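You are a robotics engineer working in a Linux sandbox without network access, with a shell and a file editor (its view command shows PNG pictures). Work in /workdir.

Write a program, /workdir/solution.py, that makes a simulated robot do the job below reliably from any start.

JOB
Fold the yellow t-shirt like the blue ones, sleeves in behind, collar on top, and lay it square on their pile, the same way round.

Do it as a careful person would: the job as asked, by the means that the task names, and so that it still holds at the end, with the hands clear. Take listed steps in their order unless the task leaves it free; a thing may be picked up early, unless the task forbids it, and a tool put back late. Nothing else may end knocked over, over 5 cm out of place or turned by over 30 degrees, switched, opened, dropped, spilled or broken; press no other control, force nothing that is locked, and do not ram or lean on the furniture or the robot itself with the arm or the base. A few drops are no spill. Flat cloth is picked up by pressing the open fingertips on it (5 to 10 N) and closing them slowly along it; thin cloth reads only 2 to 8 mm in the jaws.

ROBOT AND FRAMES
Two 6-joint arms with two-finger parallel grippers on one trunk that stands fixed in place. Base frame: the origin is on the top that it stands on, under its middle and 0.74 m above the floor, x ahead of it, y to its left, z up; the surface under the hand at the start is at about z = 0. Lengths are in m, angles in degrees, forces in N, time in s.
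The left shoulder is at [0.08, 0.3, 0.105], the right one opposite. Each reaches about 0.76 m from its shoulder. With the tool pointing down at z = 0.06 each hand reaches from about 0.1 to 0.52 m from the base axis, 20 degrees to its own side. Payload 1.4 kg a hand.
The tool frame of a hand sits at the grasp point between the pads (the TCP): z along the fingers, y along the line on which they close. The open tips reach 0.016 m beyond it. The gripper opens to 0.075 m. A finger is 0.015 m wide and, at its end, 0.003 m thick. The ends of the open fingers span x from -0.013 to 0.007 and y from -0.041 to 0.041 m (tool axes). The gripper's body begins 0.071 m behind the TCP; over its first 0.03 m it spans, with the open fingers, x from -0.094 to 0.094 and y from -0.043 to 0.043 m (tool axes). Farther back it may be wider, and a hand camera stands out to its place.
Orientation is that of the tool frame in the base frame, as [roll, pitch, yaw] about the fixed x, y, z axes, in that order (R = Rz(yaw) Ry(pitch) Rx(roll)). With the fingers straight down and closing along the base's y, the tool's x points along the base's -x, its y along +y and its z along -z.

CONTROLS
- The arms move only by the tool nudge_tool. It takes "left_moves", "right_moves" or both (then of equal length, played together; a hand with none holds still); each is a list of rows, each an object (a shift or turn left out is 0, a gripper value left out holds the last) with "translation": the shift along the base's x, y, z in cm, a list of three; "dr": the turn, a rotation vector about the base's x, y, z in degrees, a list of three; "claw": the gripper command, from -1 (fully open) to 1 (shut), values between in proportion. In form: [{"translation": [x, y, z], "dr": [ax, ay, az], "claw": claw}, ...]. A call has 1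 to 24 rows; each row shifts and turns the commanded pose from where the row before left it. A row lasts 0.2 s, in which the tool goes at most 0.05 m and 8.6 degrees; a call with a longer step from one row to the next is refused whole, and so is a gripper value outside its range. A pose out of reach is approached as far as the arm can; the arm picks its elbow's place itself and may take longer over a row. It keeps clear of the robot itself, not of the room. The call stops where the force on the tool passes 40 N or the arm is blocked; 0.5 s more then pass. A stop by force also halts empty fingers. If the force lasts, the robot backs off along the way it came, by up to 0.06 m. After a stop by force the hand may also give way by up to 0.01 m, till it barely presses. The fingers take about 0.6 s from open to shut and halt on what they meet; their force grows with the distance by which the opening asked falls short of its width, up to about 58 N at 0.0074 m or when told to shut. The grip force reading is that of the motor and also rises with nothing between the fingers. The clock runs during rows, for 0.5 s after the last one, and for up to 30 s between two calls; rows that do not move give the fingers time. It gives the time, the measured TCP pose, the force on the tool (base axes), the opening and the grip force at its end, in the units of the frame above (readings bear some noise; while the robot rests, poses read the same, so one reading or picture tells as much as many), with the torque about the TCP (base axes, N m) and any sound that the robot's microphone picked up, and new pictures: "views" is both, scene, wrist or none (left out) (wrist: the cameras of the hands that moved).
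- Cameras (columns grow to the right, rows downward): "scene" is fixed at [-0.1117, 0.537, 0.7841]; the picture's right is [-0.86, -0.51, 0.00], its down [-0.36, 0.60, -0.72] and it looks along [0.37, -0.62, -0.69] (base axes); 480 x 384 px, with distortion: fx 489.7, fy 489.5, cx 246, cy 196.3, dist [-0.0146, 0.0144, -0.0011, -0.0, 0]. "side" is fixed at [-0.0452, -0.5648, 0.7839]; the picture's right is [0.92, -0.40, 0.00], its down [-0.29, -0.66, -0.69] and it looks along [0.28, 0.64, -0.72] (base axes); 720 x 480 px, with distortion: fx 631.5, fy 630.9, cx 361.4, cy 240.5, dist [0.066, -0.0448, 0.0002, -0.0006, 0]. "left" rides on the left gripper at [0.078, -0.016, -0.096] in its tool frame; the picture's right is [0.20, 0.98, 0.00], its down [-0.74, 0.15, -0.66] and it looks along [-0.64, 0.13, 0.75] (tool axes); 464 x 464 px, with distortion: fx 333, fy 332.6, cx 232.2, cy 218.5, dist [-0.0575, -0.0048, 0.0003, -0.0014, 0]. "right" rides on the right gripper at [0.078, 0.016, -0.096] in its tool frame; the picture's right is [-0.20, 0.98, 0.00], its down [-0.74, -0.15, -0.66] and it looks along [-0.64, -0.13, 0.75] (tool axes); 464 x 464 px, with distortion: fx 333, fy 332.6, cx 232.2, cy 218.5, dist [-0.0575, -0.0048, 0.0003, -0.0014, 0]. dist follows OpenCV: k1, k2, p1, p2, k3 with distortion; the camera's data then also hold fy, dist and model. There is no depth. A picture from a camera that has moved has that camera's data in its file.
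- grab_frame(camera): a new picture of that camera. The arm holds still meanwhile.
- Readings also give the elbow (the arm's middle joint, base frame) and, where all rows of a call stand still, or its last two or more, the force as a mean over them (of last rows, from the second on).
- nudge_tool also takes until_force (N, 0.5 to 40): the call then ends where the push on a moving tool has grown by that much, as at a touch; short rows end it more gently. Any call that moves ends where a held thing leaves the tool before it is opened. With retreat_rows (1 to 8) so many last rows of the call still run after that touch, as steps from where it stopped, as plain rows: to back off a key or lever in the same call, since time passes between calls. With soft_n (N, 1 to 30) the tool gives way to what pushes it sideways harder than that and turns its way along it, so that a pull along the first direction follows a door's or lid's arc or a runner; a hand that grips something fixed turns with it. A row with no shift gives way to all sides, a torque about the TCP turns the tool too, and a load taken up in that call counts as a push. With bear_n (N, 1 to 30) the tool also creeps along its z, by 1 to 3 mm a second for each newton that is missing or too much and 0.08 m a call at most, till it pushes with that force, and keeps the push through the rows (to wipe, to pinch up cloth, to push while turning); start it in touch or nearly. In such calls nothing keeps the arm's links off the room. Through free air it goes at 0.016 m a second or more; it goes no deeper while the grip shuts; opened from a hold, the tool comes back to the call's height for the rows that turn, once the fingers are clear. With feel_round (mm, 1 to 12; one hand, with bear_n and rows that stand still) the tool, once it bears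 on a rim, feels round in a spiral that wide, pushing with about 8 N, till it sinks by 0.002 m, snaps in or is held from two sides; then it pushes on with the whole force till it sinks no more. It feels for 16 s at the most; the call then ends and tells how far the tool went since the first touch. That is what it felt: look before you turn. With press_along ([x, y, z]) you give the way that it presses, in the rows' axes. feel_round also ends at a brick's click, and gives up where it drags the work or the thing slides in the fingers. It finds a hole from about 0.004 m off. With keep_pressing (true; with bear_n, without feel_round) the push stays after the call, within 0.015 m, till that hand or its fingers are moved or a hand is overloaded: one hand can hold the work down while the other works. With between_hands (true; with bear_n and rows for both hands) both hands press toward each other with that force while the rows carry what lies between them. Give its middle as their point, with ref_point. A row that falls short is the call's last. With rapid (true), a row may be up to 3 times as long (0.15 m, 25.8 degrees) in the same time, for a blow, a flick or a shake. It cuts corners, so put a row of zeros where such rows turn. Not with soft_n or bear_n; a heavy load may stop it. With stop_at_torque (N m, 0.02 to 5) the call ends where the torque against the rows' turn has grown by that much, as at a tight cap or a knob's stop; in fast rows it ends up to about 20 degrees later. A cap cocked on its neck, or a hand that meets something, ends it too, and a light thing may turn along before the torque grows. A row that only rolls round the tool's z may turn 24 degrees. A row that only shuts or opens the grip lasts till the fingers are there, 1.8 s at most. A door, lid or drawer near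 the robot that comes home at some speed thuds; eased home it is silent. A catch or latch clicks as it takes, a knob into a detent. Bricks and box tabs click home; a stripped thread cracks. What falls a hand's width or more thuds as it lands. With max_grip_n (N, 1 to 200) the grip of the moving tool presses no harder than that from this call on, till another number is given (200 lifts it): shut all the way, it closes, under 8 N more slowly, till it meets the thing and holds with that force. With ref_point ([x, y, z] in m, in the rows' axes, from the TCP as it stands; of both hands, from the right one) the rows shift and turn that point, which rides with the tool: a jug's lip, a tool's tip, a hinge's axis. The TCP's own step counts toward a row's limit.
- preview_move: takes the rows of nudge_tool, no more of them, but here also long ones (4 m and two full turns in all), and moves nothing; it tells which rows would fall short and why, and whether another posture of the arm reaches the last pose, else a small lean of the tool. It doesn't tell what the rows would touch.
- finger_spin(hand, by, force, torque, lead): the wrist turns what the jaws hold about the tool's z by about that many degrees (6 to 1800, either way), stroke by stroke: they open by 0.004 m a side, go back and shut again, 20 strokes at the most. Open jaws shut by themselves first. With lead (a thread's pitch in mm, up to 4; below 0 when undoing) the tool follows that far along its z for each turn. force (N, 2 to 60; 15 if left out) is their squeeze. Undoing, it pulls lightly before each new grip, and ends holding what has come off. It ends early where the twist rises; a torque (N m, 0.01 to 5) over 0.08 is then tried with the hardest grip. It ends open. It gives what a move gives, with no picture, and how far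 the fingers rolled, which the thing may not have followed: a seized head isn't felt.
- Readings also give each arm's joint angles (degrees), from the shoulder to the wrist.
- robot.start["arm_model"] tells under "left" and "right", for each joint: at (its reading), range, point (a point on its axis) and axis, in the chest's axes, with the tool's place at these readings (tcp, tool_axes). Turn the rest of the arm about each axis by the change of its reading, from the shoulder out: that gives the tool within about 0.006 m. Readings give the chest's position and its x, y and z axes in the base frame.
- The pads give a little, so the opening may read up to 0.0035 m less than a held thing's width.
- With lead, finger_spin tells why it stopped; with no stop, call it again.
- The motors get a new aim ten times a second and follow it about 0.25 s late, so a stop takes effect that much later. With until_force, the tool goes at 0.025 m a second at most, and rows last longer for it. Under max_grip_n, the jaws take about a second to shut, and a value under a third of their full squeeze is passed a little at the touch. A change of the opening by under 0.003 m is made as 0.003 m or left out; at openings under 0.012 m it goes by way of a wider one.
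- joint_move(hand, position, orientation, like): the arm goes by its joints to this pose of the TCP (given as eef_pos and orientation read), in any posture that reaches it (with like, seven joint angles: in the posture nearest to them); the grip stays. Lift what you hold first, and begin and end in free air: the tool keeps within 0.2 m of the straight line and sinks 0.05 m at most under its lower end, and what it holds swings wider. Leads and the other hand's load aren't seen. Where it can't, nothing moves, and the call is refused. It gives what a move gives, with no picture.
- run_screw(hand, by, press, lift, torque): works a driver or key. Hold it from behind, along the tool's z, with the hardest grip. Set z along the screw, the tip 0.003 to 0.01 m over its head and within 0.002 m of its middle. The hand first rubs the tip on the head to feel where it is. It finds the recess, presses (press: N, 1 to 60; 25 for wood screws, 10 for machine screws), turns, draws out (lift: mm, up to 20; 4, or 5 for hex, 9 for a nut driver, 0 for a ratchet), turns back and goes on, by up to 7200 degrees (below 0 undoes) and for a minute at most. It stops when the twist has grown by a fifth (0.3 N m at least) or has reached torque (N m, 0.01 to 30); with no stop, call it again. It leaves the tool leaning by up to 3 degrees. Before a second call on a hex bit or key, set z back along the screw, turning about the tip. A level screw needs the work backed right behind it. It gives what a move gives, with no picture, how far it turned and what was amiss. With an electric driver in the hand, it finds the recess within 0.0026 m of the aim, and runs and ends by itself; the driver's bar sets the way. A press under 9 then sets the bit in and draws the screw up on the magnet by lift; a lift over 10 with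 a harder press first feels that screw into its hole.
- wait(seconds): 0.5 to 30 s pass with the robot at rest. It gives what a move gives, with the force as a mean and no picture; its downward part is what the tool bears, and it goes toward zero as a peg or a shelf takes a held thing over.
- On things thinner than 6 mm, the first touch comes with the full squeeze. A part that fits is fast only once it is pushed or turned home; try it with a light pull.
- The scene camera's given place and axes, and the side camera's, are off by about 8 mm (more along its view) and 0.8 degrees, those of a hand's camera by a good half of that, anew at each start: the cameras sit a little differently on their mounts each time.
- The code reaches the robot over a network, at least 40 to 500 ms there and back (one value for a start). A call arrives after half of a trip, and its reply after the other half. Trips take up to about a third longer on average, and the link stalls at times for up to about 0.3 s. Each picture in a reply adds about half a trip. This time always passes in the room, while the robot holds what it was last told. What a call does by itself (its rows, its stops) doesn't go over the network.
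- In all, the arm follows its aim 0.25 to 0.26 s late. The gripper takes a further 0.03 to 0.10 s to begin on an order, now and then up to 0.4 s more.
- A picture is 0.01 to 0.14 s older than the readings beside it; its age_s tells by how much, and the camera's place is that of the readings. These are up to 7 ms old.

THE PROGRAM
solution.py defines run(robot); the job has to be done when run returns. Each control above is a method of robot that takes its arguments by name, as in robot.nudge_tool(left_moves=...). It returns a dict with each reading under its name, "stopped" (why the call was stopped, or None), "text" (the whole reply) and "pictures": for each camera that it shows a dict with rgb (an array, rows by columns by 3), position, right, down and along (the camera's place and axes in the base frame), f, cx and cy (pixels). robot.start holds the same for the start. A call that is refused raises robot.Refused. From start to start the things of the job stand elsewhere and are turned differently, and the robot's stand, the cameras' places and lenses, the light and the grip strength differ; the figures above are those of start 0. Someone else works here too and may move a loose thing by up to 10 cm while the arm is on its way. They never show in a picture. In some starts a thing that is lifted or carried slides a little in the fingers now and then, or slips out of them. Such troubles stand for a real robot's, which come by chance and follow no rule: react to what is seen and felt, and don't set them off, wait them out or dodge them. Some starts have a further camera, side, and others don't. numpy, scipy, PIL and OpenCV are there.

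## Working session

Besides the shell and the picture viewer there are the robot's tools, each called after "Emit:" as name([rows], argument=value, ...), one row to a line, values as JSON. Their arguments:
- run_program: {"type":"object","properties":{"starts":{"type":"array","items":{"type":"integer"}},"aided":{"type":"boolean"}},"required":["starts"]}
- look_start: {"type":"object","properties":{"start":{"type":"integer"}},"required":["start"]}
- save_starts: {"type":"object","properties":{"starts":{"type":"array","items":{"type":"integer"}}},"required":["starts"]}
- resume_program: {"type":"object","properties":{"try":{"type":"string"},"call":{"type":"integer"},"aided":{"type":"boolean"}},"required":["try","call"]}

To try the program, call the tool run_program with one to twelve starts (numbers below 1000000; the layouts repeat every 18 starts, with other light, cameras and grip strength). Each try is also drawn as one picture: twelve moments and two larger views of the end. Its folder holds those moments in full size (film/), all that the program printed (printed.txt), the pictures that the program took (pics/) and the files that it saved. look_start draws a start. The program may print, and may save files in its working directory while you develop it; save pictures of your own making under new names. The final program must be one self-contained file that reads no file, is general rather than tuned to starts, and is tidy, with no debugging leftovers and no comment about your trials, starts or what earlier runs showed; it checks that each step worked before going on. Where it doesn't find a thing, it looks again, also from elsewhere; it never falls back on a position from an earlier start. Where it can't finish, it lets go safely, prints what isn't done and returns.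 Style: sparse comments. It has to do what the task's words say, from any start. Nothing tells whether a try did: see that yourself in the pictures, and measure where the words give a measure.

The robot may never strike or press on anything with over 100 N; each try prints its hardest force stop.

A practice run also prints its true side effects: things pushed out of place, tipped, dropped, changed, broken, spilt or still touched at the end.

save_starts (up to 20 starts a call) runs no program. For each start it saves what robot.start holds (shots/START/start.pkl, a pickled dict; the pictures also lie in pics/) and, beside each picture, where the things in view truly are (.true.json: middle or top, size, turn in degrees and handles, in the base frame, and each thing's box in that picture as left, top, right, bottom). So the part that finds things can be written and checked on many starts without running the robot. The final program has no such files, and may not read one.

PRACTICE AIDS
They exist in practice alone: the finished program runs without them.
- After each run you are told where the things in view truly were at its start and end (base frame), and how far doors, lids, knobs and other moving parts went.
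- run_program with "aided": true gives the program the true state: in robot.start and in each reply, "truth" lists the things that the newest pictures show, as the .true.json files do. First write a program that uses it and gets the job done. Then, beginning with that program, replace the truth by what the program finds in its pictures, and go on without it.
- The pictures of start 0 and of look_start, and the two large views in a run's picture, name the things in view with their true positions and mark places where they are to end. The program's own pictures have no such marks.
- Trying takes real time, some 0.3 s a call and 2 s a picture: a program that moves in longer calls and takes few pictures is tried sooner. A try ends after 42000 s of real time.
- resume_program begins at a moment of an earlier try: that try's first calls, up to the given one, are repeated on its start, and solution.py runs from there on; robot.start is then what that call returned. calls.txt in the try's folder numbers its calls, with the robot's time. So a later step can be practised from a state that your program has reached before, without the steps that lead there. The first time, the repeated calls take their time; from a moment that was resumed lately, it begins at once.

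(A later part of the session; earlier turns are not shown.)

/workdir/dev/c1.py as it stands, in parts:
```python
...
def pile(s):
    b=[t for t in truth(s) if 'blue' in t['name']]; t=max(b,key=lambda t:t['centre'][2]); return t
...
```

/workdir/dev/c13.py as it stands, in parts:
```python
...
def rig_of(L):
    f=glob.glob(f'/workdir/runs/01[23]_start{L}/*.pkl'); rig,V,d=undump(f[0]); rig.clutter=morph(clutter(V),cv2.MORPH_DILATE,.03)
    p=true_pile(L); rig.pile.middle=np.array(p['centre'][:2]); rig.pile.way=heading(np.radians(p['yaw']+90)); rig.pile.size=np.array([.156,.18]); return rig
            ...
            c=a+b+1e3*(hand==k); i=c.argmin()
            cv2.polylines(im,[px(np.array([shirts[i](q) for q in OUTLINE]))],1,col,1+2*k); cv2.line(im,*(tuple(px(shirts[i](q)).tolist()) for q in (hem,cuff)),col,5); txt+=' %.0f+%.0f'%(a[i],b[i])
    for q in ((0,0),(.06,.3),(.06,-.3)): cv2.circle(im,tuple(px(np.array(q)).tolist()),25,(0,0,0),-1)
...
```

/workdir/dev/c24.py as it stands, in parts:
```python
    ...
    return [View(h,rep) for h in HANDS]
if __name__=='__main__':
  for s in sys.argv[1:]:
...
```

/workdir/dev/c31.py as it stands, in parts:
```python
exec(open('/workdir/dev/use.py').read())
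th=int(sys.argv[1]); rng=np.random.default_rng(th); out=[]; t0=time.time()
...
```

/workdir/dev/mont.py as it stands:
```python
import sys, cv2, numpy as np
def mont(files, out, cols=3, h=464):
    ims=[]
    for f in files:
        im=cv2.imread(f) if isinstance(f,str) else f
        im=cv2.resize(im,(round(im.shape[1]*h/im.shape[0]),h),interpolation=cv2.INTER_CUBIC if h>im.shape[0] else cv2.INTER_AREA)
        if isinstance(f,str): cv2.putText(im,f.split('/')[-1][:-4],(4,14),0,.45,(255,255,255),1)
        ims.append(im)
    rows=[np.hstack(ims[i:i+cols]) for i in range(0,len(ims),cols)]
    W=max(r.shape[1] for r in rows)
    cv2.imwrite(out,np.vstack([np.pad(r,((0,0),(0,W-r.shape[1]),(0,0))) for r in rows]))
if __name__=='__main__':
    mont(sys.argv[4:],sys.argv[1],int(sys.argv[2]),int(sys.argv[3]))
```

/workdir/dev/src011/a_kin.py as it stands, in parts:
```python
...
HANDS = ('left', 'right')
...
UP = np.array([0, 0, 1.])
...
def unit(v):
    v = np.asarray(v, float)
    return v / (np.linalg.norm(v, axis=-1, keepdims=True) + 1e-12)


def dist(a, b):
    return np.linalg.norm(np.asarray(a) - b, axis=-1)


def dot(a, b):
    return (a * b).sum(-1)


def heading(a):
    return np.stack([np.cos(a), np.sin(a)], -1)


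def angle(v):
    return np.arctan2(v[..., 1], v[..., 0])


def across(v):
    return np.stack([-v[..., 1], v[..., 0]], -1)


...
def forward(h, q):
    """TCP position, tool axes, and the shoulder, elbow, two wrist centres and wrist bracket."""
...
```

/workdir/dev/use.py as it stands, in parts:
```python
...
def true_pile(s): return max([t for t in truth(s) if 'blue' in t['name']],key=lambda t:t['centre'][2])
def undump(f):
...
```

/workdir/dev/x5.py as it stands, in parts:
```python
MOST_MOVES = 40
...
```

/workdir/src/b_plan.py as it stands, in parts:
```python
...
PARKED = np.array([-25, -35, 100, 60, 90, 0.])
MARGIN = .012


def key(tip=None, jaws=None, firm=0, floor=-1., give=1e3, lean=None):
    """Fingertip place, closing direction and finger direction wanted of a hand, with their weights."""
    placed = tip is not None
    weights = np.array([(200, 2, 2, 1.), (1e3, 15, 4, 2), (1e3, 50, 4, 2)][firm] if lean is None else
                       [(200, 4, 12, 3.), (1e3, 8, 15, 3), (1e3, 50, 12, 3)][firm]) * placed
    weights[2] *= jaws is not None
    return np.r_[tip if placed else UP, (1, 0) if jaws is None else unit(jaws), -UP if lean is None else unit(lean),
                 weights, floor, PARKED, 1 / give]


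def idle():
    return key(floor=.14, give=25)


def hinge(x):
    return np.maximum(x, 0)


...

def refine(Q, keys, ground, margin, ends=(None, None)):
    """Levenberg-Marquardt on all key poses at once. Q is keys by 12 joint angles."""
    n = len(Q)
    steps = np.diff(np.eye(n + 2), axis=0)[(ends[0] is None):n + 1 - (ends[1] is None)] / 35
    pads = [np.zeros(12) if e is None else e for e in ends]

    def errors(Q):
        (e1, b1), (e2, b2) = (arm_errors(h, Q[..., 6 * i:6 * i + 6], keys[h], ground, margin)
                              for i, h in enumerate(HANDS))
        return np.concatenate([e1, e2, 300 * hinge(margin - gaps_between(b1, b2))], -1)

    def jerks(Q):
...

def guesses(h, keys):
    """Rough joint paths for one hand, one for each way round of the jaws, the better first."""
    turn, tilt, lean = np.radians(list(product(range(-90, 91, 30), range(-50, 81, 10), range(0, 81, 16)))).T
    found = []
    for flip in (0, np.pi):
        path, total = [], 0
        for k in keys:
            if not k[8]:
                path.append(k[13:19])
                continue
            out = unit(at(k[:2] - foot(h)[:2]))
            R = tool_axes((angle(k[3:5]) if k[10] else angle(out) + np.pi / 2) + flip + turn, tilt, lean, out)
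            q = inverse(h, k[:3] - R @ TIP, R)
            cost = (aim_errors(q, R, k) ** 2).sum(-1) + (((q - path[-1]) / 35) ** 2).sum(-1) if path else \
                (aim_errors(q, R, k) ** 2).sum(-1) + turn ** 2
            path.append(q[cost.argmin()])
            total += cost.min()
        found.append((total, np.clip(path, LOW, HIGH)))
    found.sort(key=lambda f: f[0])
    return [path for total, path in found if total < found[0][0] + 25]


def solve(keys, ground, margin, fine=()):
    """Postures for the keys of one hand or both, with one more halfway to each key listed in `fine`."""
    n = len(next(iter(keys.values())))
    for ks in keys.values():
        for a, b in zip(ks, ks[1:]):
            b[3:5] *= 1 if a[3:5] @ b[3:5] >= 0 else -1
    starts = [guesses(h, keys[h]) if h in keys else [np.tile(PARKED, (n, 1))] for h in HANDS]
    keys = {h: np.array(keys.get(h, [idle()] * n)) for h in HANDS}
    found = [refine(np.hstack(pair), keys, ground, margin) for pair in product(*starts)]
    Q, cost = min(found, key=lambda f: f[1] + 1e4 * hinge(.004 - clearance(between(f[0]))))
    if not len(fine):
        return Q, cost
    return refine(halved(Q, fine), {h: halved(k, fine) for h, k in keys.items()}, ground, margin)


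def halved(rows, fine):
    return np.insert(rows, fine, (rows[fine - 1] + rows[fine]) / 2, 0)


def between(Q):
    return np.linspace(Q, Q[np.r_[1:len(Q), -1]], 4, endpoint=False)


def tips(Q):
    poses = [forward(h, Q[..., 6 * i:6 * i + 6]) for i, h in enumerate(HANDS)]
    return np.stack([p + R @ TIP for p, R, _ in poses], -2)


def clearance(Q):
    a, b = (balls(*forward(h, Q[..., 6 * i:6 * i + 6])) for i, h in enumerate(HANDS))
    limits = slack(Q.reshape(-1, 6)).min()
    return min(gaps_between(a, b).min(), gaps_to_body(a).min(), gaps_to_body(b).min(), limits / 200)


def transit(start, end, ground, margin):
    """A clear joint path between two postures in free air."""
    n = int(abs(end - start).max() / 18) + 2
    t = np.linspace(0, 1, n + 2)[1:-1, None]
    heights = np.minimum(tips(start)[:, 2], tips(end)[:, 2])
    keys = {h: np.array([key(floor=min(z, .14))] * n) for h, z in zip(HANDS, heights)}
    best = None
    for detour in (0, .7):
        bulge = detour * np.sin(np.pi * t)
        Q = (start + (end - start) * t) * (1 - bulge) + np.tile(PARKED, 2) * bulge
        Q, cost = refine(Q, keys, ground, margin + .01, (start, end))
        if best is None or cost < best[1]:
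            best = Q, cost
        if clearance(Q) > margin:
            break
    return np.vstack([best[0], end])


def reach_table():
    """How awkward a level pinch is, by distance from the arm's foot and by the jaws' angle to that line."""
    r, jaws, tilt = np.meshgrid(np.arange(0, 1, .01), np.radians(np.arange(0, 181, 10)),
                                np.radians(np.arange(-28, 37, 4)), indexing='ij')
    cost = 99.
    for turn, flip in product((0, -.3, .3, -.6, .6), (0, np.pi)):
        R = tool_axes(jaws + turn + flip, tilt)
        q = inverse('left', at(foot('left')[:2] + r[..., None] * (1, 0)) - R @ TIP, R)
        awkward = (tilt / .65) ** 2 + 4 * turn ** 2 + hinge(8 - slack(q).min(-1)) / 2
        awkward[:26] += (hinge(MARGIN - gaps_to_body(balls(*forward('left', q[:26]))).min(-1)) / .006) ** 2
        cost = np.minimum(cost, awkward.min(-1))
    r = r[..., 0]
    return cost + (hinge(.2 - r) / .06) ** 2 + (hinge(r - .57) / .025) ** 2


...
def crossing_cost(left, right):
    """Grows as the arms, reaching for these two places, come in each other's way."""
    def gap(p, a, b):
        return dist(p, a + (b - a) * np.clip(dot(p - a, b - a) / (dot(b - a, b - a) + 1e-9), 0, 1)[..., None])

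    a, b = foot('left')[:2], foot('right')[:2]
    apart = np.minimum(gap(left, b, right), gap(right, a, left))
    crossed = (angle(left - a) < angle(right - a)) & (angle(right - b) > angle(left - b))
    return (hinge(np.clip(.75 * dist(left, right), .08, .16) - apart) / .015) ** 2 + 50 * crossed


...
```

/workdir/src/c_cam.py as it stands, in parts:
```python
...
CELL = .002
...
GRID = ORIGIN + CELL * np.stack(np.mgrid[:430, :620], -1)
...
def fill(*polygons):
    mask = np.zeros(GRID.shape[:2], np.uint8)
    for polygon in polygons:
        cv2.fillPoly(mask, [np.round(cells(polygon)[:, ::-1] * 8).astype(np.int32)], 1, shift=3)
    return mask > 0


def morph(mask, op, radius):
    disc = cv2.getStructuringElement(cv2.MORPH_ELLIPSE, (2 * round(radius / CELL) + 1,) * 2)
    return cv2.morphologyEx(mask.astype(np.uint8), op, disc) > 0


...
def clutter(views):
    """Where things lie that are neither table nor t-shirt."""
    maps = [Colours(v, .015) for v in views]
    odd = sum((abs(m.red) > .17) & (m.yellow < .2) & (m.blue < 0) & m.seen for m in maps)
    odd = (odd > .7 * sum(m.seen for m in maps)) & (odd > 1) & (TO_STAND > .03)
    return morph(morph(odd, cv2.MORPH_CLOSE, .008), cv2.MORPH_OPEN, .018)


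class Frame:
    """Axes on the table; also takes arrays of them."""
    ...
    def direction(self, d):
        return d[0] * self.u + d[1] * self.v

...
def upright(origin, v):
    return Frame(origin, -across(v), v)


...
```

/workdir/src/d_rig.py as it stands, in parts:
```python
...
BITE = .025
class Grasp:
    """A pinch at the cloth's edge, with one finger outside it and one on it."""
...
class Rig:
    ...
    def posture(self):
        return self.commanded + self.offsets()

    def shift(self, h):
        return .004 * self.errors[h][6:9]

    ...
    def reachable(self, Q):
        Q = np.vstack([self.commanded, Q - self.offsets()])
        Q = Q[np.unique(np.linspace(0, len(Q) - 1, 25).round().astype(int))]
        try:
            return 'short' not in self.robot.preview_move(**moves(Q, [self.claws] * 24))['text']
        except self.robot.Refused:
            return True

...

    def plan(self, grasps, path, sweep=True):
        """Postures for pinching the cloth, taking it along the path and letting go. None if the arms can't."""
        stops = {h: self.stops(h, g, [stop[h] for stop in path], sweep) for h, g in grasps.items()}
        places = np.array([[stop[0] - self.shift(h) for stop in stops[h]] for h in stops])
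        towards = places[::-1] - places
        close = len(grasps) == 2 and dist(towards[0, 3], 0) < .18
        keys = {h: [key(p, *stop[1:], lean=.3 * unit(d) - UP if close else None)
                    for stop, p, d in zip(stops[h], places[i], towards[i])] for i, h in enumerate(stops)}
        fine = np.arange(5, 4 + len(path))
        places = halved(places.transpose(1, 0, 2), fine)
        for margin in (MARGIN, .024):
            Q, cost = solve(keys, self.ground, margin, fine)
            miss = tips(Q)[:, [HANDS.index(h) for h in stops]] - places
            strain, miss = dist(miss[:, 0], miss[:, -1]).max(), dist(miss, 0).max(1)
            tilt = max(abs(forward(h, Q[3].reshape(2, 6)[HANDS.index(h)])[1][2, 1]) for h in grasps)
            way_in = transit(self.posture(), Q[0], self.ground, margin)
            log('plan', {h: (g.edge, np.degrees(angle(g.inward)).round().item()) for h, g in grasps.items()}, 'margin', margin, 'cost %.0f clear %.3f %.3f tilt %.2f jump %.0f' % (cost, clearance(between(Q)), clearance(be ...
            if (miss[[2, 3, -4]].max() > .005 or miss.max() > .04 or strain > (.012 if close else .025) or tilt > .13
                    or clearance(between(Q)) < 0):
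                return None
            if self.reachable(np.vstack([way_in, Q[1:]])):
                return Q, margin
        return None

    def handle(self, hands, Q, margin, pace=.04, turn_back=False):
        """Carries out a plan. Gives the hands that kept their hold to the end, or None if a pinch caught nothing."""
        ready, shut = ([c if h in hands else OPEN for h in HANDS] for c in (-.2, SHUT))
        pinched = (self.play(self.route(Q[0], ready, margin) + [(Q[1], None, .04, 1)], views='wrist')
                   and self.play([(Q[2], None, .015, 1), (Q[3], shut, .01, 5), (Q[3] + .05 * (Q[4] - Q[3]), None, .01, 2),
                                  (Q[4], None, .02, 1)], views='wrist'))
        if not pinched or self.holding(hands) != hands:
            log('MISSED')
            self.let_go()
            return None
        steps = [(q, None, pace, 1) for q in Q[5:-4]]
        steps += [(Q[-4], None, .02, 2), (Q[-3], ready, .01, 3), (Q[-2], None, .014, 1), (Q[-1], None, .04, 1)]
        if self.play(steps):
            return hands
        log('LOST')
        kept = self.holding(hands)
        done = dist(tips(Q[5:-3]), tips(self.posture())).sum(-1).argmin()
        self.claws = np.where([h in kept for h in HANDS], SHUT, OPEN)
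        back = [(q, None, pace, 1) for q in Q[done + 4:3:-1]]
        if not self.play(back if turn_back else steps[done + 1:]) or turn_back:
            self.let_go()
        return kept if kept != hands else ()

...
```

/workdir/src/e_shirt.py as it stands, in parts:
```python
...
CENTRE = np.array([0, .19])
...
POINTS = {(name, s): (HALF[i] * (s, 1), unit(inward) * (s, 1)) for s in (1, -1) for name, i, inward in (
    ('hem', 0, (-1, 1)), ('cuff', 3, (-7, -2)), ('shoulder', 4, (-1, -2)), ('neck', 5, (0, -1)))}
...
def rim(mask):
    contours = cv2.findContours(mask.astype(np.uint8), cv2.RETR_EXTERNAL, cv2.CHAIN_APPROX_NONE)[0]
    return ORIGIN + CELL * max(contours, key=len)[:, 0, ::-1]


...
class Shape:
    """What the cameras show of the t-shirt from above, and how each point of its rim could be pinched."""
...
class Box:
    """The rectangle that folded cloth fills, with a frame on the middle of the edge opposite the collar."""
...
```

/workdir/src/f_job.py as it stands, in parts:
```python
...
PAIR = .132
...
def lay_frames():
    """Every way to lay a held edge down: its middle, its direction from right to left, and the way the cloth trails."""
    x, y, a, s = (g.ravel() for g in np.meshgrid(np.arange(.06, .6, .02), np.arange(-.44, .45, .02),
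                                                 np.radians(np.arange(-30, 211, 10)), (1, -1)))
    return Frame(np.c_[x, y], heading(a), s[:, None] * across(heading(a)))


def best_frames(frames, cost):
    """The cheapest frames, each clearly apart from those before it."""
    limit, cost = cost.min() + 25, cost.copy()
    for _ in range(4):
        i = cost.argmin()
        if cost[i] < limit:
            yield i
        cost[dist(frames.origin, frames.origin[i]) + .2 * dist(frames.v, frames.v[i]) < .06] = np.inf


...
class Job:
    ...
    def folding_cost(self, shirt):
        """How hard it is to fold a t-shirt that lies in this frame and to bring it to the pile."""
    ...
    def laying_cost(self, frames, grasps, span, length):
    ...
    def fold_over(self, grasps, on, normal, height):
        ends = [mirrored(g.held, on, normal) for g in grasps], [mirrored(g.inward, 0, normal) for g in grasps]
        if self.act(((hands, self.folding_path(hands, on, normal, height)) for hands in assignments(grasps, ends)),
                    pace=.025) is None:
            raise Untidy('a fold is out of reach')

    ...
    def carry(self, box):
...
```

```bash
cd /workdir; python3 - <<'E'
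import re
p='src/b_plan.py'; s=open(p).read()
s=s.replace("[(200, 4, 12, 3.), (1e3, 8, 15, 3), (1e3, 50, 12, 3)]","[(200, 3, 5, 2.), (1e3, 6, 7, 2), (1e3, 50, 7, 2)]")
s=s.replace('''def guesses(h, keys):
    """Rough joint paths for one hand, one for each way round of the jaws, the better first."""
''','''def guesses(h, keys, twist):
    """Rough joint paths for one hand, one for each way round of the jaws, the better first."""
    keys = [np.r_[k[:3], heading(angle(k[3:5]) + twist), k[5:]] for k in keys]
''')
s=s.replace("def solve(keys, ground, margin, fine=()):","def solve(keys, ground, margin, fine=(), twists=(0,)):")
s=s.replace('''    starts = [guesses(h, keys[h]) if h in keys else [np.tile(PARKED, (n, 1))] for h in HANDS]
''','''    starts = [np.hstack(pair) for twist in twists for pair in product(
        *(guesses(h, keys[h], twist) if h in keys else [np.tile(PARKED, (n, 1))] for h in HANDS))]
''')
s=s.replace("found = [refine(np.hstack(pair), keys, ground, margin) for pair in product(*starts)]","found = [refine(Q, keys, ground, margin) for Q in starts]")
s=s.replace('''    apart = np.minimum(gap(left, b, right), gap(right, a, left))
    crossed = (angle(left - a) < angle(right - a)) & (angle(right - b) > angle(left - b))
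    return (hinge(np.clip(.75 * dist(left, right), .08, .16) - apart) / .015) ** 2 + 50 * crossed
''','''    cost = 50 * ((angle(left - a) < angle(right - a)) & (angle(right - b) > angle(left - b)))
    for p, arm in ((left, (b, right)), (right, (a, left))):
        apart = gap(p, *arm)
        cost = cost + np.maximum(hinge(np.clip(.75 * dist(left, right), .08, .16) - apart) / .015,
                                 hinge(.126 + .44 * hinge(dist(*arm) - .43) - apart) / .036) ** 2
    return cost
''')
open(p,'w').write(s)
p='src/d_rig.py'; s=open(p).read()
s=s.replace("Q, cost = solve(keys, self.ground, margin, fine)","Q, cost = solve(keys, self.ground, margin, fine, (0, .5, -.5) if close else (0,))")
open(p,'w').write(s)
E
cat > dev/c33.py <<'E'
exec(open('/workdir/dev/use.py').read())
LINES=[]
log=lambda *a:LINES.append(' '.join(map(str,a)))
VARIANT=dict(sweep=True); MOST_MOVES=1e9
def rig_of(L):
    f=glob.glob(f'/workdir/runs/01[23]_start{L}/*.pkl'); rig,V,d=undump(f[0]); rig.clutter=morph(clutter(V),cv2.MORPH_DILATE,.03)
    p=true_pile(L); rig.pile.middle=np.array(p['centre'][:2]); rig.pile.way=heading(np.radians(p['yaw']+90)); rig.pile.size=np.array([.156,.18])
    rig.errors={h:np.zeros(15) for h in HANDS}; rig.commanded=np.array([0,-12,76,80,90,75.]*2); rig.reachable=lambda Q:True; rig.handle=lambda hands,Q,*a,**k:(setattr(rig,'Q',Q),hands)[1]
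    return rig
def fakebox(frame,w,l):
    s=Shape.__new__(Shape); s.mask=fill(np.array([frame(p) for p in ((-w/2,0),(w/2,0),(w/2,l),(-w/2,l))])); s.points=GRID[s.mask]; s.area=len(s.points)*CELL**2; s.rim=rim(s.mask); s.deeper=0; s.printed=False
    return Box(s,frame.v)
def brief(name,f):
    LINES.clear(); t=time.time()
    try: r=f(); ok='ok'
    except Untidy: ok='FAIL'
    out=name+' '+ok+' '+' ; '.join(l.split('cost')[1].replace('clear ','c').replace('tilt ','t').replace('jump ','j').replace('miss ','m').replace('strain ','s').replace(' at ','@').replace('0.','.') for l in LINES if l.startswith('plan'))+' (%.0fs)'%(time.time()-t)
    if ok=='FAIL' or os.environ.get('V') or out.count(';'): print('   ',out,flush=True)
def placements(job):
    out=[]
    for cuff_left in (0,1):
        hem,cuff=[POINTS[n,1][0]+BITE*POINTS[n,1][1] for n in('hem','cuff')]
        line = unit(cuff - hem) * (1 if cuff_left else -1)
        own = Frame((hem + cuff) / 2, line, across(line) * np.sign(across(line) @ (CENTRE - hem)))
        frames, span = lay_frames(), dist(hem, cuff)
        grasps={'left':Grasp(np.array([.3,.15]),np.array([0,-1])),'right':Grasp(np.array([.3,-.15]),np.array([0,1]))}
        shirts = Frame(frames(own.own(np.zeros(2))), *(frames.direction(own.own(own.origin + d)) for d in np.eye(2)))
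        a,b=job.laying_cost(frames, grasps, span, .41),job.folding_cost(shirts)
        hand=dot(across(frames.u),frames.v)>0
        for k in (0,1):
            c=a+b+1e3*(hand==k); i=c.argmin(); out.append((a[i],b[i],upright(shirts.origin[i],shirts.v[i])))
    return sorted(out,key=lambda o:o[0]+o[1])
if __name__=='__main__':
  for L in map(int,sys.argv[1:]):
    job=Job.__new__(Job); rig=job.rig=rig_of(L); job.moves=0; job.misses=0; job.shunned=[]; P=placements(job); last=None
    print('L',L,' '.join('%.0f+%.0f'%p[:2] for p in P),flush=True)
    for a,b,F in P[:3]:
        if last is not None and dist(F.origin,last.origin)<.08: continue
        last=F; print('  at',F((0,.19)),'way %.0f'%np.degrees(angle(F.v)),'%.0f+%.0f'%(a,b))
        box=fakebox(F,.168,.37); brief('half',lambda:job.fold_over(box.grasps(PAIR - .004), box.frame((0, box.size[1] - .21)), -box.way, .02))
        box=fakebox(upright(F((0,.173)),F.v),.178,.197); job.shape=box.shape; brief('carry',lambda:job.carry(box))
    box=fakebox(upright(rig.pile.middle-.09*rig.pile.way,rig.pile.way),.178,.197); job.shape=box.shape; job.shape.printed=True; brief('again',lambda:job.carry(box))
E
export OMP_NUM_THREADS=1 OPENBLAS_NUM_THREADS=1; (V=1 python3 dev/c33.py 0 1 2 3 4 5 6 7 8 > /tmp/a.txt 2>&1 &  V=1 python3 dev/c33.py 9 10 11 12 13 14 15 16 17 > /tmp/b.txt 2>&1; wait); cat /tmp/a.txt /tmp/b.txt
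```

```text
L 0 13+29 13+33 4+55 11+57
  at [ 0.305 -0.005] way -57 13+29
    half ok  22 c.008 -.003 t.00 j12 m.001@18 s.001 (2s)
    carry ok  315 c.010 .014 t.00 j19 m.003@23 s.005 (2s)
  at [0.363 0.055] way 127 13+33
    half ok  134 c.005 .012 t.02 j42 m.001@17 s.001 (1s)
    carry ok  86 c.007 .012 t.00 j17 m.001@22 s.001 (2s)
  at [0.305 0.105] way 33 4+55
    half ok  17 c.010 .019 t.00 j14 m.001@18 s.001 (1s)
    carry FAIL  163 c-.002 .028 t.00 j20 m.002@22 s.003 ;  643 c-.026 .001 t.03 j55 m.004@2 s.006 (3s)
    again ok  140 c.008 .005 t.00 j14 m.001@10 s.002 (2s)
L 1 12+18 15+20 29+49 41+43
  at [0.305 0.025] way 57 12+18
    half ok  17 c.008 -.003 t.00 j14 m.001@17 s.001 (2s)
    carry FAIL  236 c-.002 .018 t.00 j35 m.011@31 s.017 ;  395 c-.003 .002 t.00 j22 m.002@22 s.003 (4s)
  at [ 0.334 -0.063] way -117 15+20
    half ok  62 c.001 .012 t.01 j33 m.001@0 s.001 (1s)
    carry ok  295 c-.001 .031 t.00 j84 m.002@22 s.003 ;  339 c.004 .011 t.00 j102 m.002@31 s.003 (4s)
  at [ 0.311 -0.018] way -3 29+49
    half ok  8 c.009 .022 t.00 j17 m.000@4 s.000 (1s)
    carry ok  191 c.008 .040 t.00 j14 m.002@31 s.004 (2s)
    again FAIL  390 c-.019 .012 t.01 j47 m.003@4 s.006 ;  485 c-.006 .012 t.02 j54 m.002@31 s.004 (3s)
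L 2 12+32 13+35 4+60 11+64
  at [0.305 0.025] way 57 12+32
    half ok  21 c.009 -.002 t.00 j13 m.001@18 s.001 (1s)
    carry ok  151 c.009 .012 t.00 j13 m.001@31 s.002 (1s)
  at [ 0.305 -0.005] way -57 13+35
    half ok  19 c.010 -.003 t.00 j12 m.001@18 s.001 (2s)
    carry ok  169 c.008 .015 t.00 j16 m.001@31 s.003 (1s)
  at [ 0.305 -0.105] way -33 4+60
    half ok  13 c.011 .019 t.00 j14 m.001@18 s.000 (1s)
    carry ok  157 c.008 .038 t.00 j18 m.001@31 s.002 (1s)
    again ok  326 c.007 .012 t.01 j22 m.001@31 s.002 (1s)
L 3 4+34 12+28 11+29 14+32
  at [ 0.305 -0.105] way -33 4+34
    half ok  16 c.011 .020 t.00 j14 m.001@18 s.001 (1s)
    carry ok  93 c.011 .031 t.00 j12 m.001@12 s.001 (1s)
  at [0.305 0.025] way 57 12+28
    half ok  19 c.008 -.003 t.00 j13 m.001@17 s.001 (1s)
    carry ok  90 c.011 .017 t.00 j11 m.001@12 s.001 (1s)
  at [ 0.291 -0.037] way 133 11+29
    half ok  72 c.010 .052 t.02 j22 m.001@0 s.001 (1s)
    carry ok  215 c.009 .029 t.00 j16 m.002@32 s.004 (1s)
    again ok  162 c.009 .012 t.02 j31 m.001@31 s.001 (1s)
L 4 12+27 14+30 33+54 27+67
  at [0.305 0.025] way 57 12+27
    half ok  17 c.008 -.004 t.00 j14 m.001@17 s.001 (1s)
    carry ok  149 c.008 .022 t.00 j21 m.001@22 s.002 (1s)
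  at [ 0.343 -0.075] way -127 14+30
    half ok  147 c.002 .012 t.06 j39 m.001@3 s.001 (1s)
    carry ok  294 c.005 .012 t.00 j76 m.001@31 s.002 (1s)
  at [ 0.351 -0.038] way -3 33+54
    half ok  19 c.016 .026 t.00 j18 m.001@4 s.001 (1s)
    carry ok  121 c.007 .038 t.00 j17 m.001@31 s.002 (1s)
    again ok  182 c.008 .012 t.00 j16 m.001@5 s.002 (1s)
L 5 13+16 19+21 7+41 11+49
  at [0.305 0.005] way 57 13+16
    half ok  14 c.008 -.004 t.00 j14 m.001@17 s.001 (1s)
    carry ok  108 c.007 .021 t.00 j19 m.001@31 s.002 (1s)
  at [ 0.335 -0.005] way -147 19+21
    half ok  129 c.010 .027 t.08 j21 m.002@3 s.002 (1s)
    carry ok  406 c.010 .039 t.00 j21 m.002@31 s.004 (1s)
  at [0.297 0.025] way -53 7+41
    half ok  15 c.008 -.001 t.00 j18 m.001@18 s.001 (2s)
    carry ok  113 c.008 .022 t.00 j16 m.001@12 s.001 (1s)
    again ok  136 c.007 .012 t.00 j21 m.001@31 s.002 (2s)
L 6 12+20 19+20 7+33 22+30
  at [0.305 0.025] way 57 12+20
    half ok  20 c.008 .010 t.00 j13 m.000@18 s.000 (1s)
    carry ok  81 c.009 .018 t.00 j12 m.001@12 s.001 (1s)
  at [ 0.335 -0.005] way -147 19+20
    half ok  43 c.010 .035 t.01 j20 m.001@0 s.001 (1s)
    carry FAIL  457 c.009 .039 t.00 j25 m.014@18 s.014 ;  737 c-.095 -.066 t.01 j129 m.010@12 s.020 (3s)
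  at [0.297 0.025] way -53 7+33
    half ok  10 c.007 -.003 t.00 j15 m.000@18 s.001 (1s)
    carry ok  110 c.009 .021 t.00 j15 m.001@22 s.001 (1s)
    again ok  79 c.009 .012 t.00 j12 m.000@10 s.001 (1s)
L 7 13+20 15+26 7+63 11+67
  at [ 0.305 -0.005] way -57 13+20
    half ok  15 c.009 -.004 t.00 j12 m.001@17 s.001 (2s)
    carry ok  332 c.006 .021 t.00 j21 m.003@23 s.005 (2s)
  at [0.343 0.055] way 127 15+26
    half ok  63 c.005 .012 t.01 j25 m.001@5 s.002 (1s)
    carry ok  113 c.008 .012 t.00 j13 m.001@22 s.002 (1s)
  at [ 0.297 -0.025] way 53 7+63
    half ok  14 c.004 -.003 t.00 j12 m.001@18 s.001 (1s)
    carry ok  366 c-.004 .008 t.01 j23 m.002@10 s.002 ;  240 c.006 .033 t.00 j17 m.004@31 s.006 (3s)
    again ok  209 c.006 .012 t.00 j12 m.001@22 s.001 (1s)
L 8 13+27 13+33 4+44 11+42
  at [0.305 0.005] way 57 13+27
    half ok  17 c.008 -.003 t.00 j12 m.001@18 s.001 (1s)
    carry ok  165 c.010 .018 t.00 j19 m.001@31 s.002 (1s)
  at [ 0.354 -0.043] way -117 13+33
    half ok  159 c.009 .012 t.02 j50 m.001@18 s.001 (1s)
    carry ok  440 c.002 .010 t.01 j75 m.002@12 s.003 (2s)
  at [ 0.305 -0.105] way -33 4+44
    half ok  13 c.011 .020 t.00 j14 m.001@18 s.000 (1s)
    carry ok  168 c.009 .038 t.00 j17 m.002@32 s.002 (1s)
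    again ok  405 c.004 .012 t.03 j39 m.001@32 s.002 (1s)
L 9 13+20 7+28 19+24 22+26
  at [0.305 0.005] way 57 13+20
    half ok  20 c.008 .009 t.00 j13 m.000@18 s.000 (1s)
    carry ok  62 c.011 .021 t.00 j15 m.001@12 s.001 (1s)
  at [0.297 0.025] way -53 7+28
    half ok  11 c.007 -.003 t.00 j12 m.001@18 s.001 (2s)
    carry ok  63 c.011 .022 t.00 j15 m.001@12 s.001 (1s)
  at [ 0.335 -0.005] way -147 19+24
    half ok  43 c.007 .037 t.01 j20 m.001@0 s.001 (1s)
    carry ok  469 c-.029 .004 t.01 j93 m.004@13 s.008 ;  477 c.009 .039 t.00 j24 m.005@32 s.007 (6s)
    again ok  66 c.012 .037 t.00 j16 m.001@22 s.000 (1s)
L 10 4+16 14+19 13+21 11+24
  at [ 0.305 -0.105] way -33 4+16
    half ok  13 c.011 .019 t.00 j14 m.001@18 s.000 (1s)
    carry ok  190 c.011 .030 t.00 j20 m.004@31 s.004 (1s)
  at [ 0.343 -0.075] way -127 14+19
    half ok  93 c.004 .012 t.02 j30 m.001@3 s.001 (1s)
    carry ok  422 c.006 .012 t.02 j34 m.003@31 s.004 (1s)
  at [0.305 0.005] way 57 13+21
    half ok  17 c.008 -.003 t.00 j12 m.001@17 s.001 (2s)
    carry ok  201 c.010 .020 t.00 j20 m.004@31 s.004 (2s)
    again FAIL  1215 c.011 .036 t.01 j63 m.007@2 s.007 ;  455 c-.001 .011 t.01 j53 m.002@5 s.003 (2s)
L 11 12+26 13+32 4+68 11+73
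  at [0.305 0.025] way 57 12+26
    half ok  20 c.008 .010 t.00 j14 m.000@18 s.000 (1s)
    carry ok  157 c.005 .018 t.00 j22 m.001@22 s.001 (1s)
  at [ 0.305 -0.005] way -57 13+32
    half ok  21 c.007 -.001 t.00 j16 m.001@17 s.001 (2s)
    carry ok  262 c.001 .021 t.00 j20 m.001@22 s.001 (2s)
  at [0.305 0.105] way 33 4+68
    half ok  12 c.011 .021 t.00 j12 m.001@18 s.000 (1s)
    carry ok  142 c.007 .032 t.00 j20 m.001@22 s.002 (1s)
    again ok  319 c.002 .012 t.00 j30 m.002@11 s.003 (2s)
L 12 4+30 13+33 14+32 11+37
  at [ 0.305 -0.105] way -33 4+30
    half ok  12 c.011 .021 t.00 j13 m.001@18 s.000 (1s)
    carry ok  139 c.009 .030 t.00 j18 m.001@31 s.002 (1s)
  at [0.305 0.005] way 57 13+33
    half ok  18 c.007 -.003 t.00 j13 m.001@18 s.001 (1s)
    carry ok  145 c.008 .019 t.00 j17 m.001@31 s.002 (2s)
  at [ 0.343 -0.075] way -127 14+32
    half ok  92 c.010 .012 t.01 j36 m.000@0 s.001 (1s)
    carry ok  442 c.007 .011 t.02 j34 m.001@19 s.002 (1s)
    again ok  371 c.006 .012 t.02 j47 m.001@32 s.002 (1s)
L 13 10+23 12+24 22+17 14+29
  at [0.306 0.003] way 63 10+23
    half ok  21 c.008 -.011 t.00 j15 m.001@17 s.001 (1s)
    carry ok  143 c.002 .001 t.01 j24 m.002@32 s.002 (1s)
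  at [ 0.305 -0.025] way -57 12+24
    half ok  21 c.008 .012 t.01 j14 m.000@18 s.000 (1s)
    carry FAIL  382 c-.019 -.026 t.02 j58 m.007@0 s.012 ;  472 c-.028 .039 t.00 j101 m.005@32 s.009 (4s)
  at [ 0.305 -0.017] way -143 22+17
    half ok  32 c.011 .029 t.01 j17 m.001@3 s.001 (1s)
    carry ok  56 c.011 .028 t.00 j19 m.001@32 s.001 (1s)
    again ok  77 c.012 .026 t.00 j18 m.001@32 s.001 (1s)
L 14 24+35 4+60 11+72 14+71
  at [0.303 0.155] way 127 24+35
    half ok  17 c.008 .012 t.00 j22 m.001@18 s.001 (1s)
    carry ok  129 c.004 .012 t.00 j31 m.005@32 s.005 (1s)
  at [0.305 0.105] way 33 4+60
    half ok  12 c.011 .021 t.00 j12 m.001@18 s.000 (1s)
    carry FAIL  440 c-.002 .001 t.03 j84 m.009@31 s.009 ;  2617 c-.052 .029 t.00 j136 m.086@22 s.086 (4s)
  at [0.271 0.037] way -133 11+72
    half ok  42 c.011 .034 t.01 j19 m.001@0 s.001 (1s)
    carry FAIL  128 c-.005 .027 t.00 j21 m.015@31 s.015 ;  2554 c-.050 -.002 t.01 j138 m.086@22 s.086 (3s)
    again ok  192 c.001 .027 t.00 j37 m.008@31 s.009 (1s)
L 15 13+18 14+28 4+56 11+52
  at [ 0.305 -0.005] way -57 13+18
    half ok  15 c.009 -.004 t.00 j12 m.001@17 s.001 (2s)
    carry ok  431 c.002 -.004 t.00 j71 m.001@9 s.002 (2s)
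  at [0.343 0.075] way 127 14+28
    half ok  104 c.009 .014 t.02 j34 m.001@4 s.001 (1s)
    carry ok  109 c.005 .012 t.00 j12 m.001@22 s.001 (1s)
  at [0.305 0.105] way 33 4+56
    half ok  16 c.011 .018 t.00 j13 m.001@18 s.001 (1s)
    carry ok  263 c.006 .028 t.00 j18 m.004@31 s.005 (2s)
    again ok  185 c.006 .012 t.00 j11 m.001@22 s.001 (1s)
L 16 12+9 16+19 4+66 39+35
  at [ 0.305 -0.025] way -57 12+9
    half ok  18 c.008 -.001 t.00 j14 m.001@17 s.001 (2s)
    carry ok  256 c.011 .022 t.00 j20 m.005@31 s.005 (1s)
  at [0.316 0.005] way 157 16+19
    half ok  37 c.009 .040 t.03 j18 m.000@2 s.000 (1s)
    carry FAIL  112 c-.006 .038 t.00 j24 m.001@22 s.002 ;  769 c-.076 -.040 t.01 j79 m.018@8 s.020 (3s)
  at [ 0.305 -0.105] way -33 4+66
    half ok  13 c.011 .019 t.00 j14 m.001@18 s.000 (1s)
    carry ok  288 c.010 .030 t.00 j18 m.006@31 s.006 (1s)
    again FAIL  220 c-.007 .007 t.01 j30 m.002@0 s.002 ;  2035 c-.008 .008 t.03 j53 m.013@31 s.017 (2s)
L 17 12+17 13+21 4+43 11+43
  at [ 0.305 -0.025] way -57 12+17
    half ok  18 c.008 -.001 t.00 j14 m.001@17 s.001 (2s)
    carry ok  199 c.009 .013 t.00 j15 m.003@31 s.003 (2s)
  at [0.305 0.005] way 57 13+21
    half ok  17 c.004 -.000 t.00 j14 m.001@18 s.001 (2s)
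    carry FAIL  246 c-.008 .010 t.00 j25 m.003@31 s.004 ;  239 c-.007 .005 t.00 j20 m.002@16 s.003 (3s)
  at [ 0.305 -0.105] way -33 4+43
    half ok  13 c.011 .019 t.00 j14 m.001@18 s.000 (1s)
    carry ok  226 c.010 .029 t.00 j13 m.003@31 s.003 (2s)
    again FAIL  269 c-.026 .012 t.01 j41 m.001@11 s.003 ;  917 c-.004 .012 t.03 j44 m.009@31 s.010 (3s)
```

```bash
cd /workdir; python3 - <<'E'
p='src/b_plan.py'; s=open(p).read()
s=s.replace("def refine(Q, keys, ground, margin, ends=(None, None)):","def refine(Q, keys, ground, margin, ends=(None, None), stride=35):")
s=s.replace("n + 1 - (ends[1] is None)] / 35","n + 1 - (ends[1] is None)] / stride")
a=s.index("def solve("); b=s.index("def halved(")
s=s[:a]+'''def solve(keys, ground, margin, fine=(), close=False):
    """Postures for the keys of one hand or both, with one more halfway to each key listed in `fine`."""
    n = len(next(iter(keys.values())))
    for ks in keys.values():
        for a, b in zip(ks, ks[1:]):
            b[3:5] *= 1 if a[3:5] @ b[3:5] >= 0 else -1
    twists, stride = ((0, .5, -.5), STRIDE) if close else ((0,), 35)
    starts = [np.hstack(pair) for twist in twists for pair in product(
        *(guesses(h, keys[h], twist) if h in keys else [np.tile(PARKED, (n, 1))] for h in HANDS))]
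    keys = {h: np.array(keys.get(h, [idle()] * n)) for h in HANDS}
    found = sorted((refine(Q, keys, ground, margin, stride=stride) for Q in starts), key=lambda f: f[1])[:3]
    if len(fine):
        keys = {h: halved(k, fine) for h, k in keys.items()}
        found = [refine(halved(Q, fine), keys, ground, margin, stride=.7 * stride) for Q, _ in found]
    return min(found, key=lambda f: f[1] + 4e4 * hinge(.005 - clearance(between(f[0]))))


'''+s[b:]
a=s.index("def transit("); b=s.index("def reach_table(")
s=s[:a]+'''def transit(start, end, ground, margin):
    """A clear joint path between two postures in free air."""
    n = int(abs(end - start).max() / 14) + 3
    t = np.linspace(0, 1, n + 2)[1:-1, None]
    heights = np.minimum(tips(start)[:, 2], tips(end)[:, 2])
    keys = {h: np.array([key(floor=min(z, .14))] * n) for h, z in zip(HANDS, heights)}
    found = []
    for detours in ((0, 0), (.5, .5), (.8, 0), (0, .8)):
        bulge = np.repeat(detours, 6) * np.sin(np.pi * t)
        Q = (start + (end - start) * t) * (1 - bulge) + np.tile(PARKED, 2) * bulge
        Q, cost = refine(Q, keys, ground, margin + .004, (start, end), 20)
        lack = hinge(min(.007, clearance(np.array([start, end]))) - clearance(between(np.vstack([start, Q, end]))))
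        found.append((cost + 4e4 * lack, Q))
        if lack < .001:
            break
    return np.vstack([min(found, key=lambda f: f[0])[1], end])


'''+s[b:]
s=s.replace("MARGIN = .012\n","MARGIN = .012\nimport os; STRIDE = float(os.environ.get('ST', 15))\n")
open(p,'w').write(s)
p='src/d_rig.py'; s=open(p).read()
s=s.replace("Q, cost = solve(keys, self.ground, margin, fine, (0, .5, -.5) if close else (0,))","Q, cost = solve(keys, self.ground, margin, fine, close)")
s=s.replace("miss[[2, 3, -4]].max() > .005 or","miss[[2, 3, -4]].max() > .007 or")
open(p,'w').write(s)
E
sed -i "s/if ok=='FAIL' or os.environ.get('V') or out.count(';'):/m=[l.split() for l in LINES if l.startswith('plan')]\n    tight=m and min(float(m[-1][m[-1].index('clear')+i]) for i in (1,2))<.004 or m and float(m[-1][m[-1].index('jump')+1])>30\n    if ok=='FAIL' or os.environ.get('V') or out.count(';') or tight:/; s/last=F; print('  at'/last=F; os.environ.get('V') and print('  at'/; s/brief('half'/brief('half%.0f\/%.0f'%(np.degrees(angle(F.v)),b)/; s/brief('carry'/brief('carry%.0f\/%.0f'%(np.degrees(angle(F.v)),b)/; s/^    print('L',L,.*/    print('L',L,end=' ',flush=True)/" dev/c33.py
export OMP_NUM_THREADS=1 OPENBLAS_NUM_THREADS=1; (python3 dev/c33.py 0 1 2 3 4 5 6 7 8 > /tmp/a.txt 2>&1 &  python3 dev/c33.py 9 10 11 12 13 14 15 16 17 > /tmp/b.txt 2>&1; wait); cat /tmp/a.txt /tmp/b.txt
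```

```text
L 0 L 1 L 2 L 3 L 4 L 5 L 6     carry-147/20 FAIL  540 c.007 .039 t.00 j15 m.014@18 s.014 ;  1258 c-.079 -.025 t.04 j114 m.009@6 s.017 (6s)
L 7     half-57/20 ok  40 c.008 .003 t.00 j13 m.002@17 s.002 (2s)
    carry-57/20 ok  408 c.008 .025 t.00 j17 m.007@22 s.012 ;  562 c.008 .011 t.00 j29 m.002@12 s.003 (6s)
L 8     half-117/33 ok  210 c.010 .048 t.03 j31 m.001@18 s.001 (1s)
    again ok  464 c.002 .012 t.05 j23 m.002@31 s.003 (2s)
L 9     carry-147/24 ok  733 c.000 .009 t.02 j61 m.003@12 s.005 (4s)
L 10     again ok  1273 c.011 .047 t.03 j42 m.007@2 s.007 ;  508 c.005 .003 t.02 j34 m.005@0 s.007 (3s)
L 11     carry-57/32 ok  331 c.002 .023 t.00 j16 m.002@22 s.002 (2s)
L 12 L 13     carry63/23 ok  204 c.003 .000 t.02 j20 m.004@32 s.003 (2s)
    carry-57/24 FAIL  499 c-.013 -.008 t.03 j51 m.003@32 s.004 ;  900 c-.036 .024 t.00 j64 m.022@28 s.034 (6s)
L 14     carry33/60 FAIL  708 c-.010 .008 t.02 j36 m.009@32 s.009 ;  2648 c-.039 .042 t.00 j82 m.086@22 s.085 (6s)
    carry-133/72 FAIL  217 c-.004 .036 t.00 j17 m.018@31 s.018 ;  2881 c-.055 .008 t.01 j99 m.085@22 s.085 (4s)
L 15     half-57/18 ok  40 c.008 .003 t.00 j13 m.002@17 s.002 (2s)
L 16     again ok  245 c.003 .011 t.01 j12 m.002@0 s.004 (2s)
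L 17     again ok  331 c.000 .010 t.01 j15 m.004@5 s.006 (2s)
```

```bash
cd /workdir; python3 - <<'E'
p='src/b_plan.py'; s=open(p).read()
s=s.replace("import os; STRIDE = float(os.environ.get('ST', 15))\n","").replace("STRIDE","15")
open(p,'w').write(s)
p='src/d_rig.py'; s=open(p).read()
a=s.index("    def plan("); b=s.index("    def handle(")
s=s[:a]+'''    def postures(self, grasps, path, sweep=True, margin=MARGIN):
        """Postures for pinching the cloth, taking it along the path and letting go. None if the arms can't."""
        stops = {h: self.stops(h, g, [stop[h] for stop in path], sweep) for h, g in grasps.items()}
        places = np.array([[stop[0] - self.shift(h) for stop in stops[h]] for h in stops])
        towards = places[::-1] - places
        close = len(grasps) == 2 and dist(towards[0, 3], 0) < .18
        keys = {h: [key(p, *stop[1:], lean=.3 * unit(d) - UP if close else None)
                    for stop, p, d in zip(stops[h], places[i], towards[i])] for i, h in enumerate(stops)}
        fine = np.arange(5, 4 + len(path))
        Q, cost = solve(keys, self.ground, margin, fine, close)
        wanted, got = halved(places.transpose(1, 0, 2), fine), tips(Q)[:, [HANDS.index(h) for h in stops]]
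        miss = dist(got, wanted).max(1)
        strain = abs(dist(got[:, 0], got[:, -1]) - dist(wanted[:, 0], wanted[:, -1]))[:-2].max()
        tilt = max(abs(forward(h, Q[3].reshape(2, 6)[HANDS.index(h)])[1][2, 1]) for h in grasps)
        log('plan', {h: (g.edge, np.degrees(angle(g.inward)).round().item()) for h, g in grasps.items()}, 'margin', margin, 'cost %.0f clear %.3f 1 tilt %.2f jump %.0f' % (cost, clearance(between(Q)), tilt, abs(np.diff(Q, axis=0)).max()), 'miss %.3f at %d strain %.3f' % (miss.max(), miss.argmax(), strain))
        if (miss[[2, 3, -4]].max() < .007 and miss.max() < .04 and strain < (.012 if close else .025) and tilt < .13
                and clearance(between(Q)) > 0):
            return Q
        return None

    def plan(self, grasps, path, sweep):
        """Postures that the robot agrees to, and the margin that it takes for that."""
        for margin in (MARGIN, .018, .026):
            Q = self.postures(grasps, path, sweep, margin)
            if Q is None:
                break
            if self.reachable(np.vstack([transit(self.posture(), Q[0], self.ground, margin), Q[1:]])):
                return Q, margin
        return None

'''+s[b:]
open(p,'w').write(s)

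p='src/f_job.py'; s=open(p).read()
s=s.replace('''def best_frames(frames, cost):
    """The cheapest frames, each clearly apart from those before it."""
    limit, cost = cost.min() + 25, cost.copy()
    for _ in range(4):
        i = cost.argmin()
        if cost[i] < limit:
            yield i
        cost[dist(frames.origin, frames.origin[i]) + .2 * dist(frames.v, frames.v[i]) < .06] = np.inf
''','''def best_frames(frames, cost):
    """The cheapest frames, each clearly apart from those before it."""
    cost = cost.copy()
    for _ in range(5):
        i = cost.argmin()
        yield i
        cost[dist(frames.origin, frames.origin[i]) + .25 * dist(frames.v, frames.v[i]) < .08] = np.inf
''')
open(p,'w').write(s)
E
grep -n "def lay\b\|def lay(" src/f_job.py
```

```text
191:    def lay(self, grasps, span, length, frames, cost):
```

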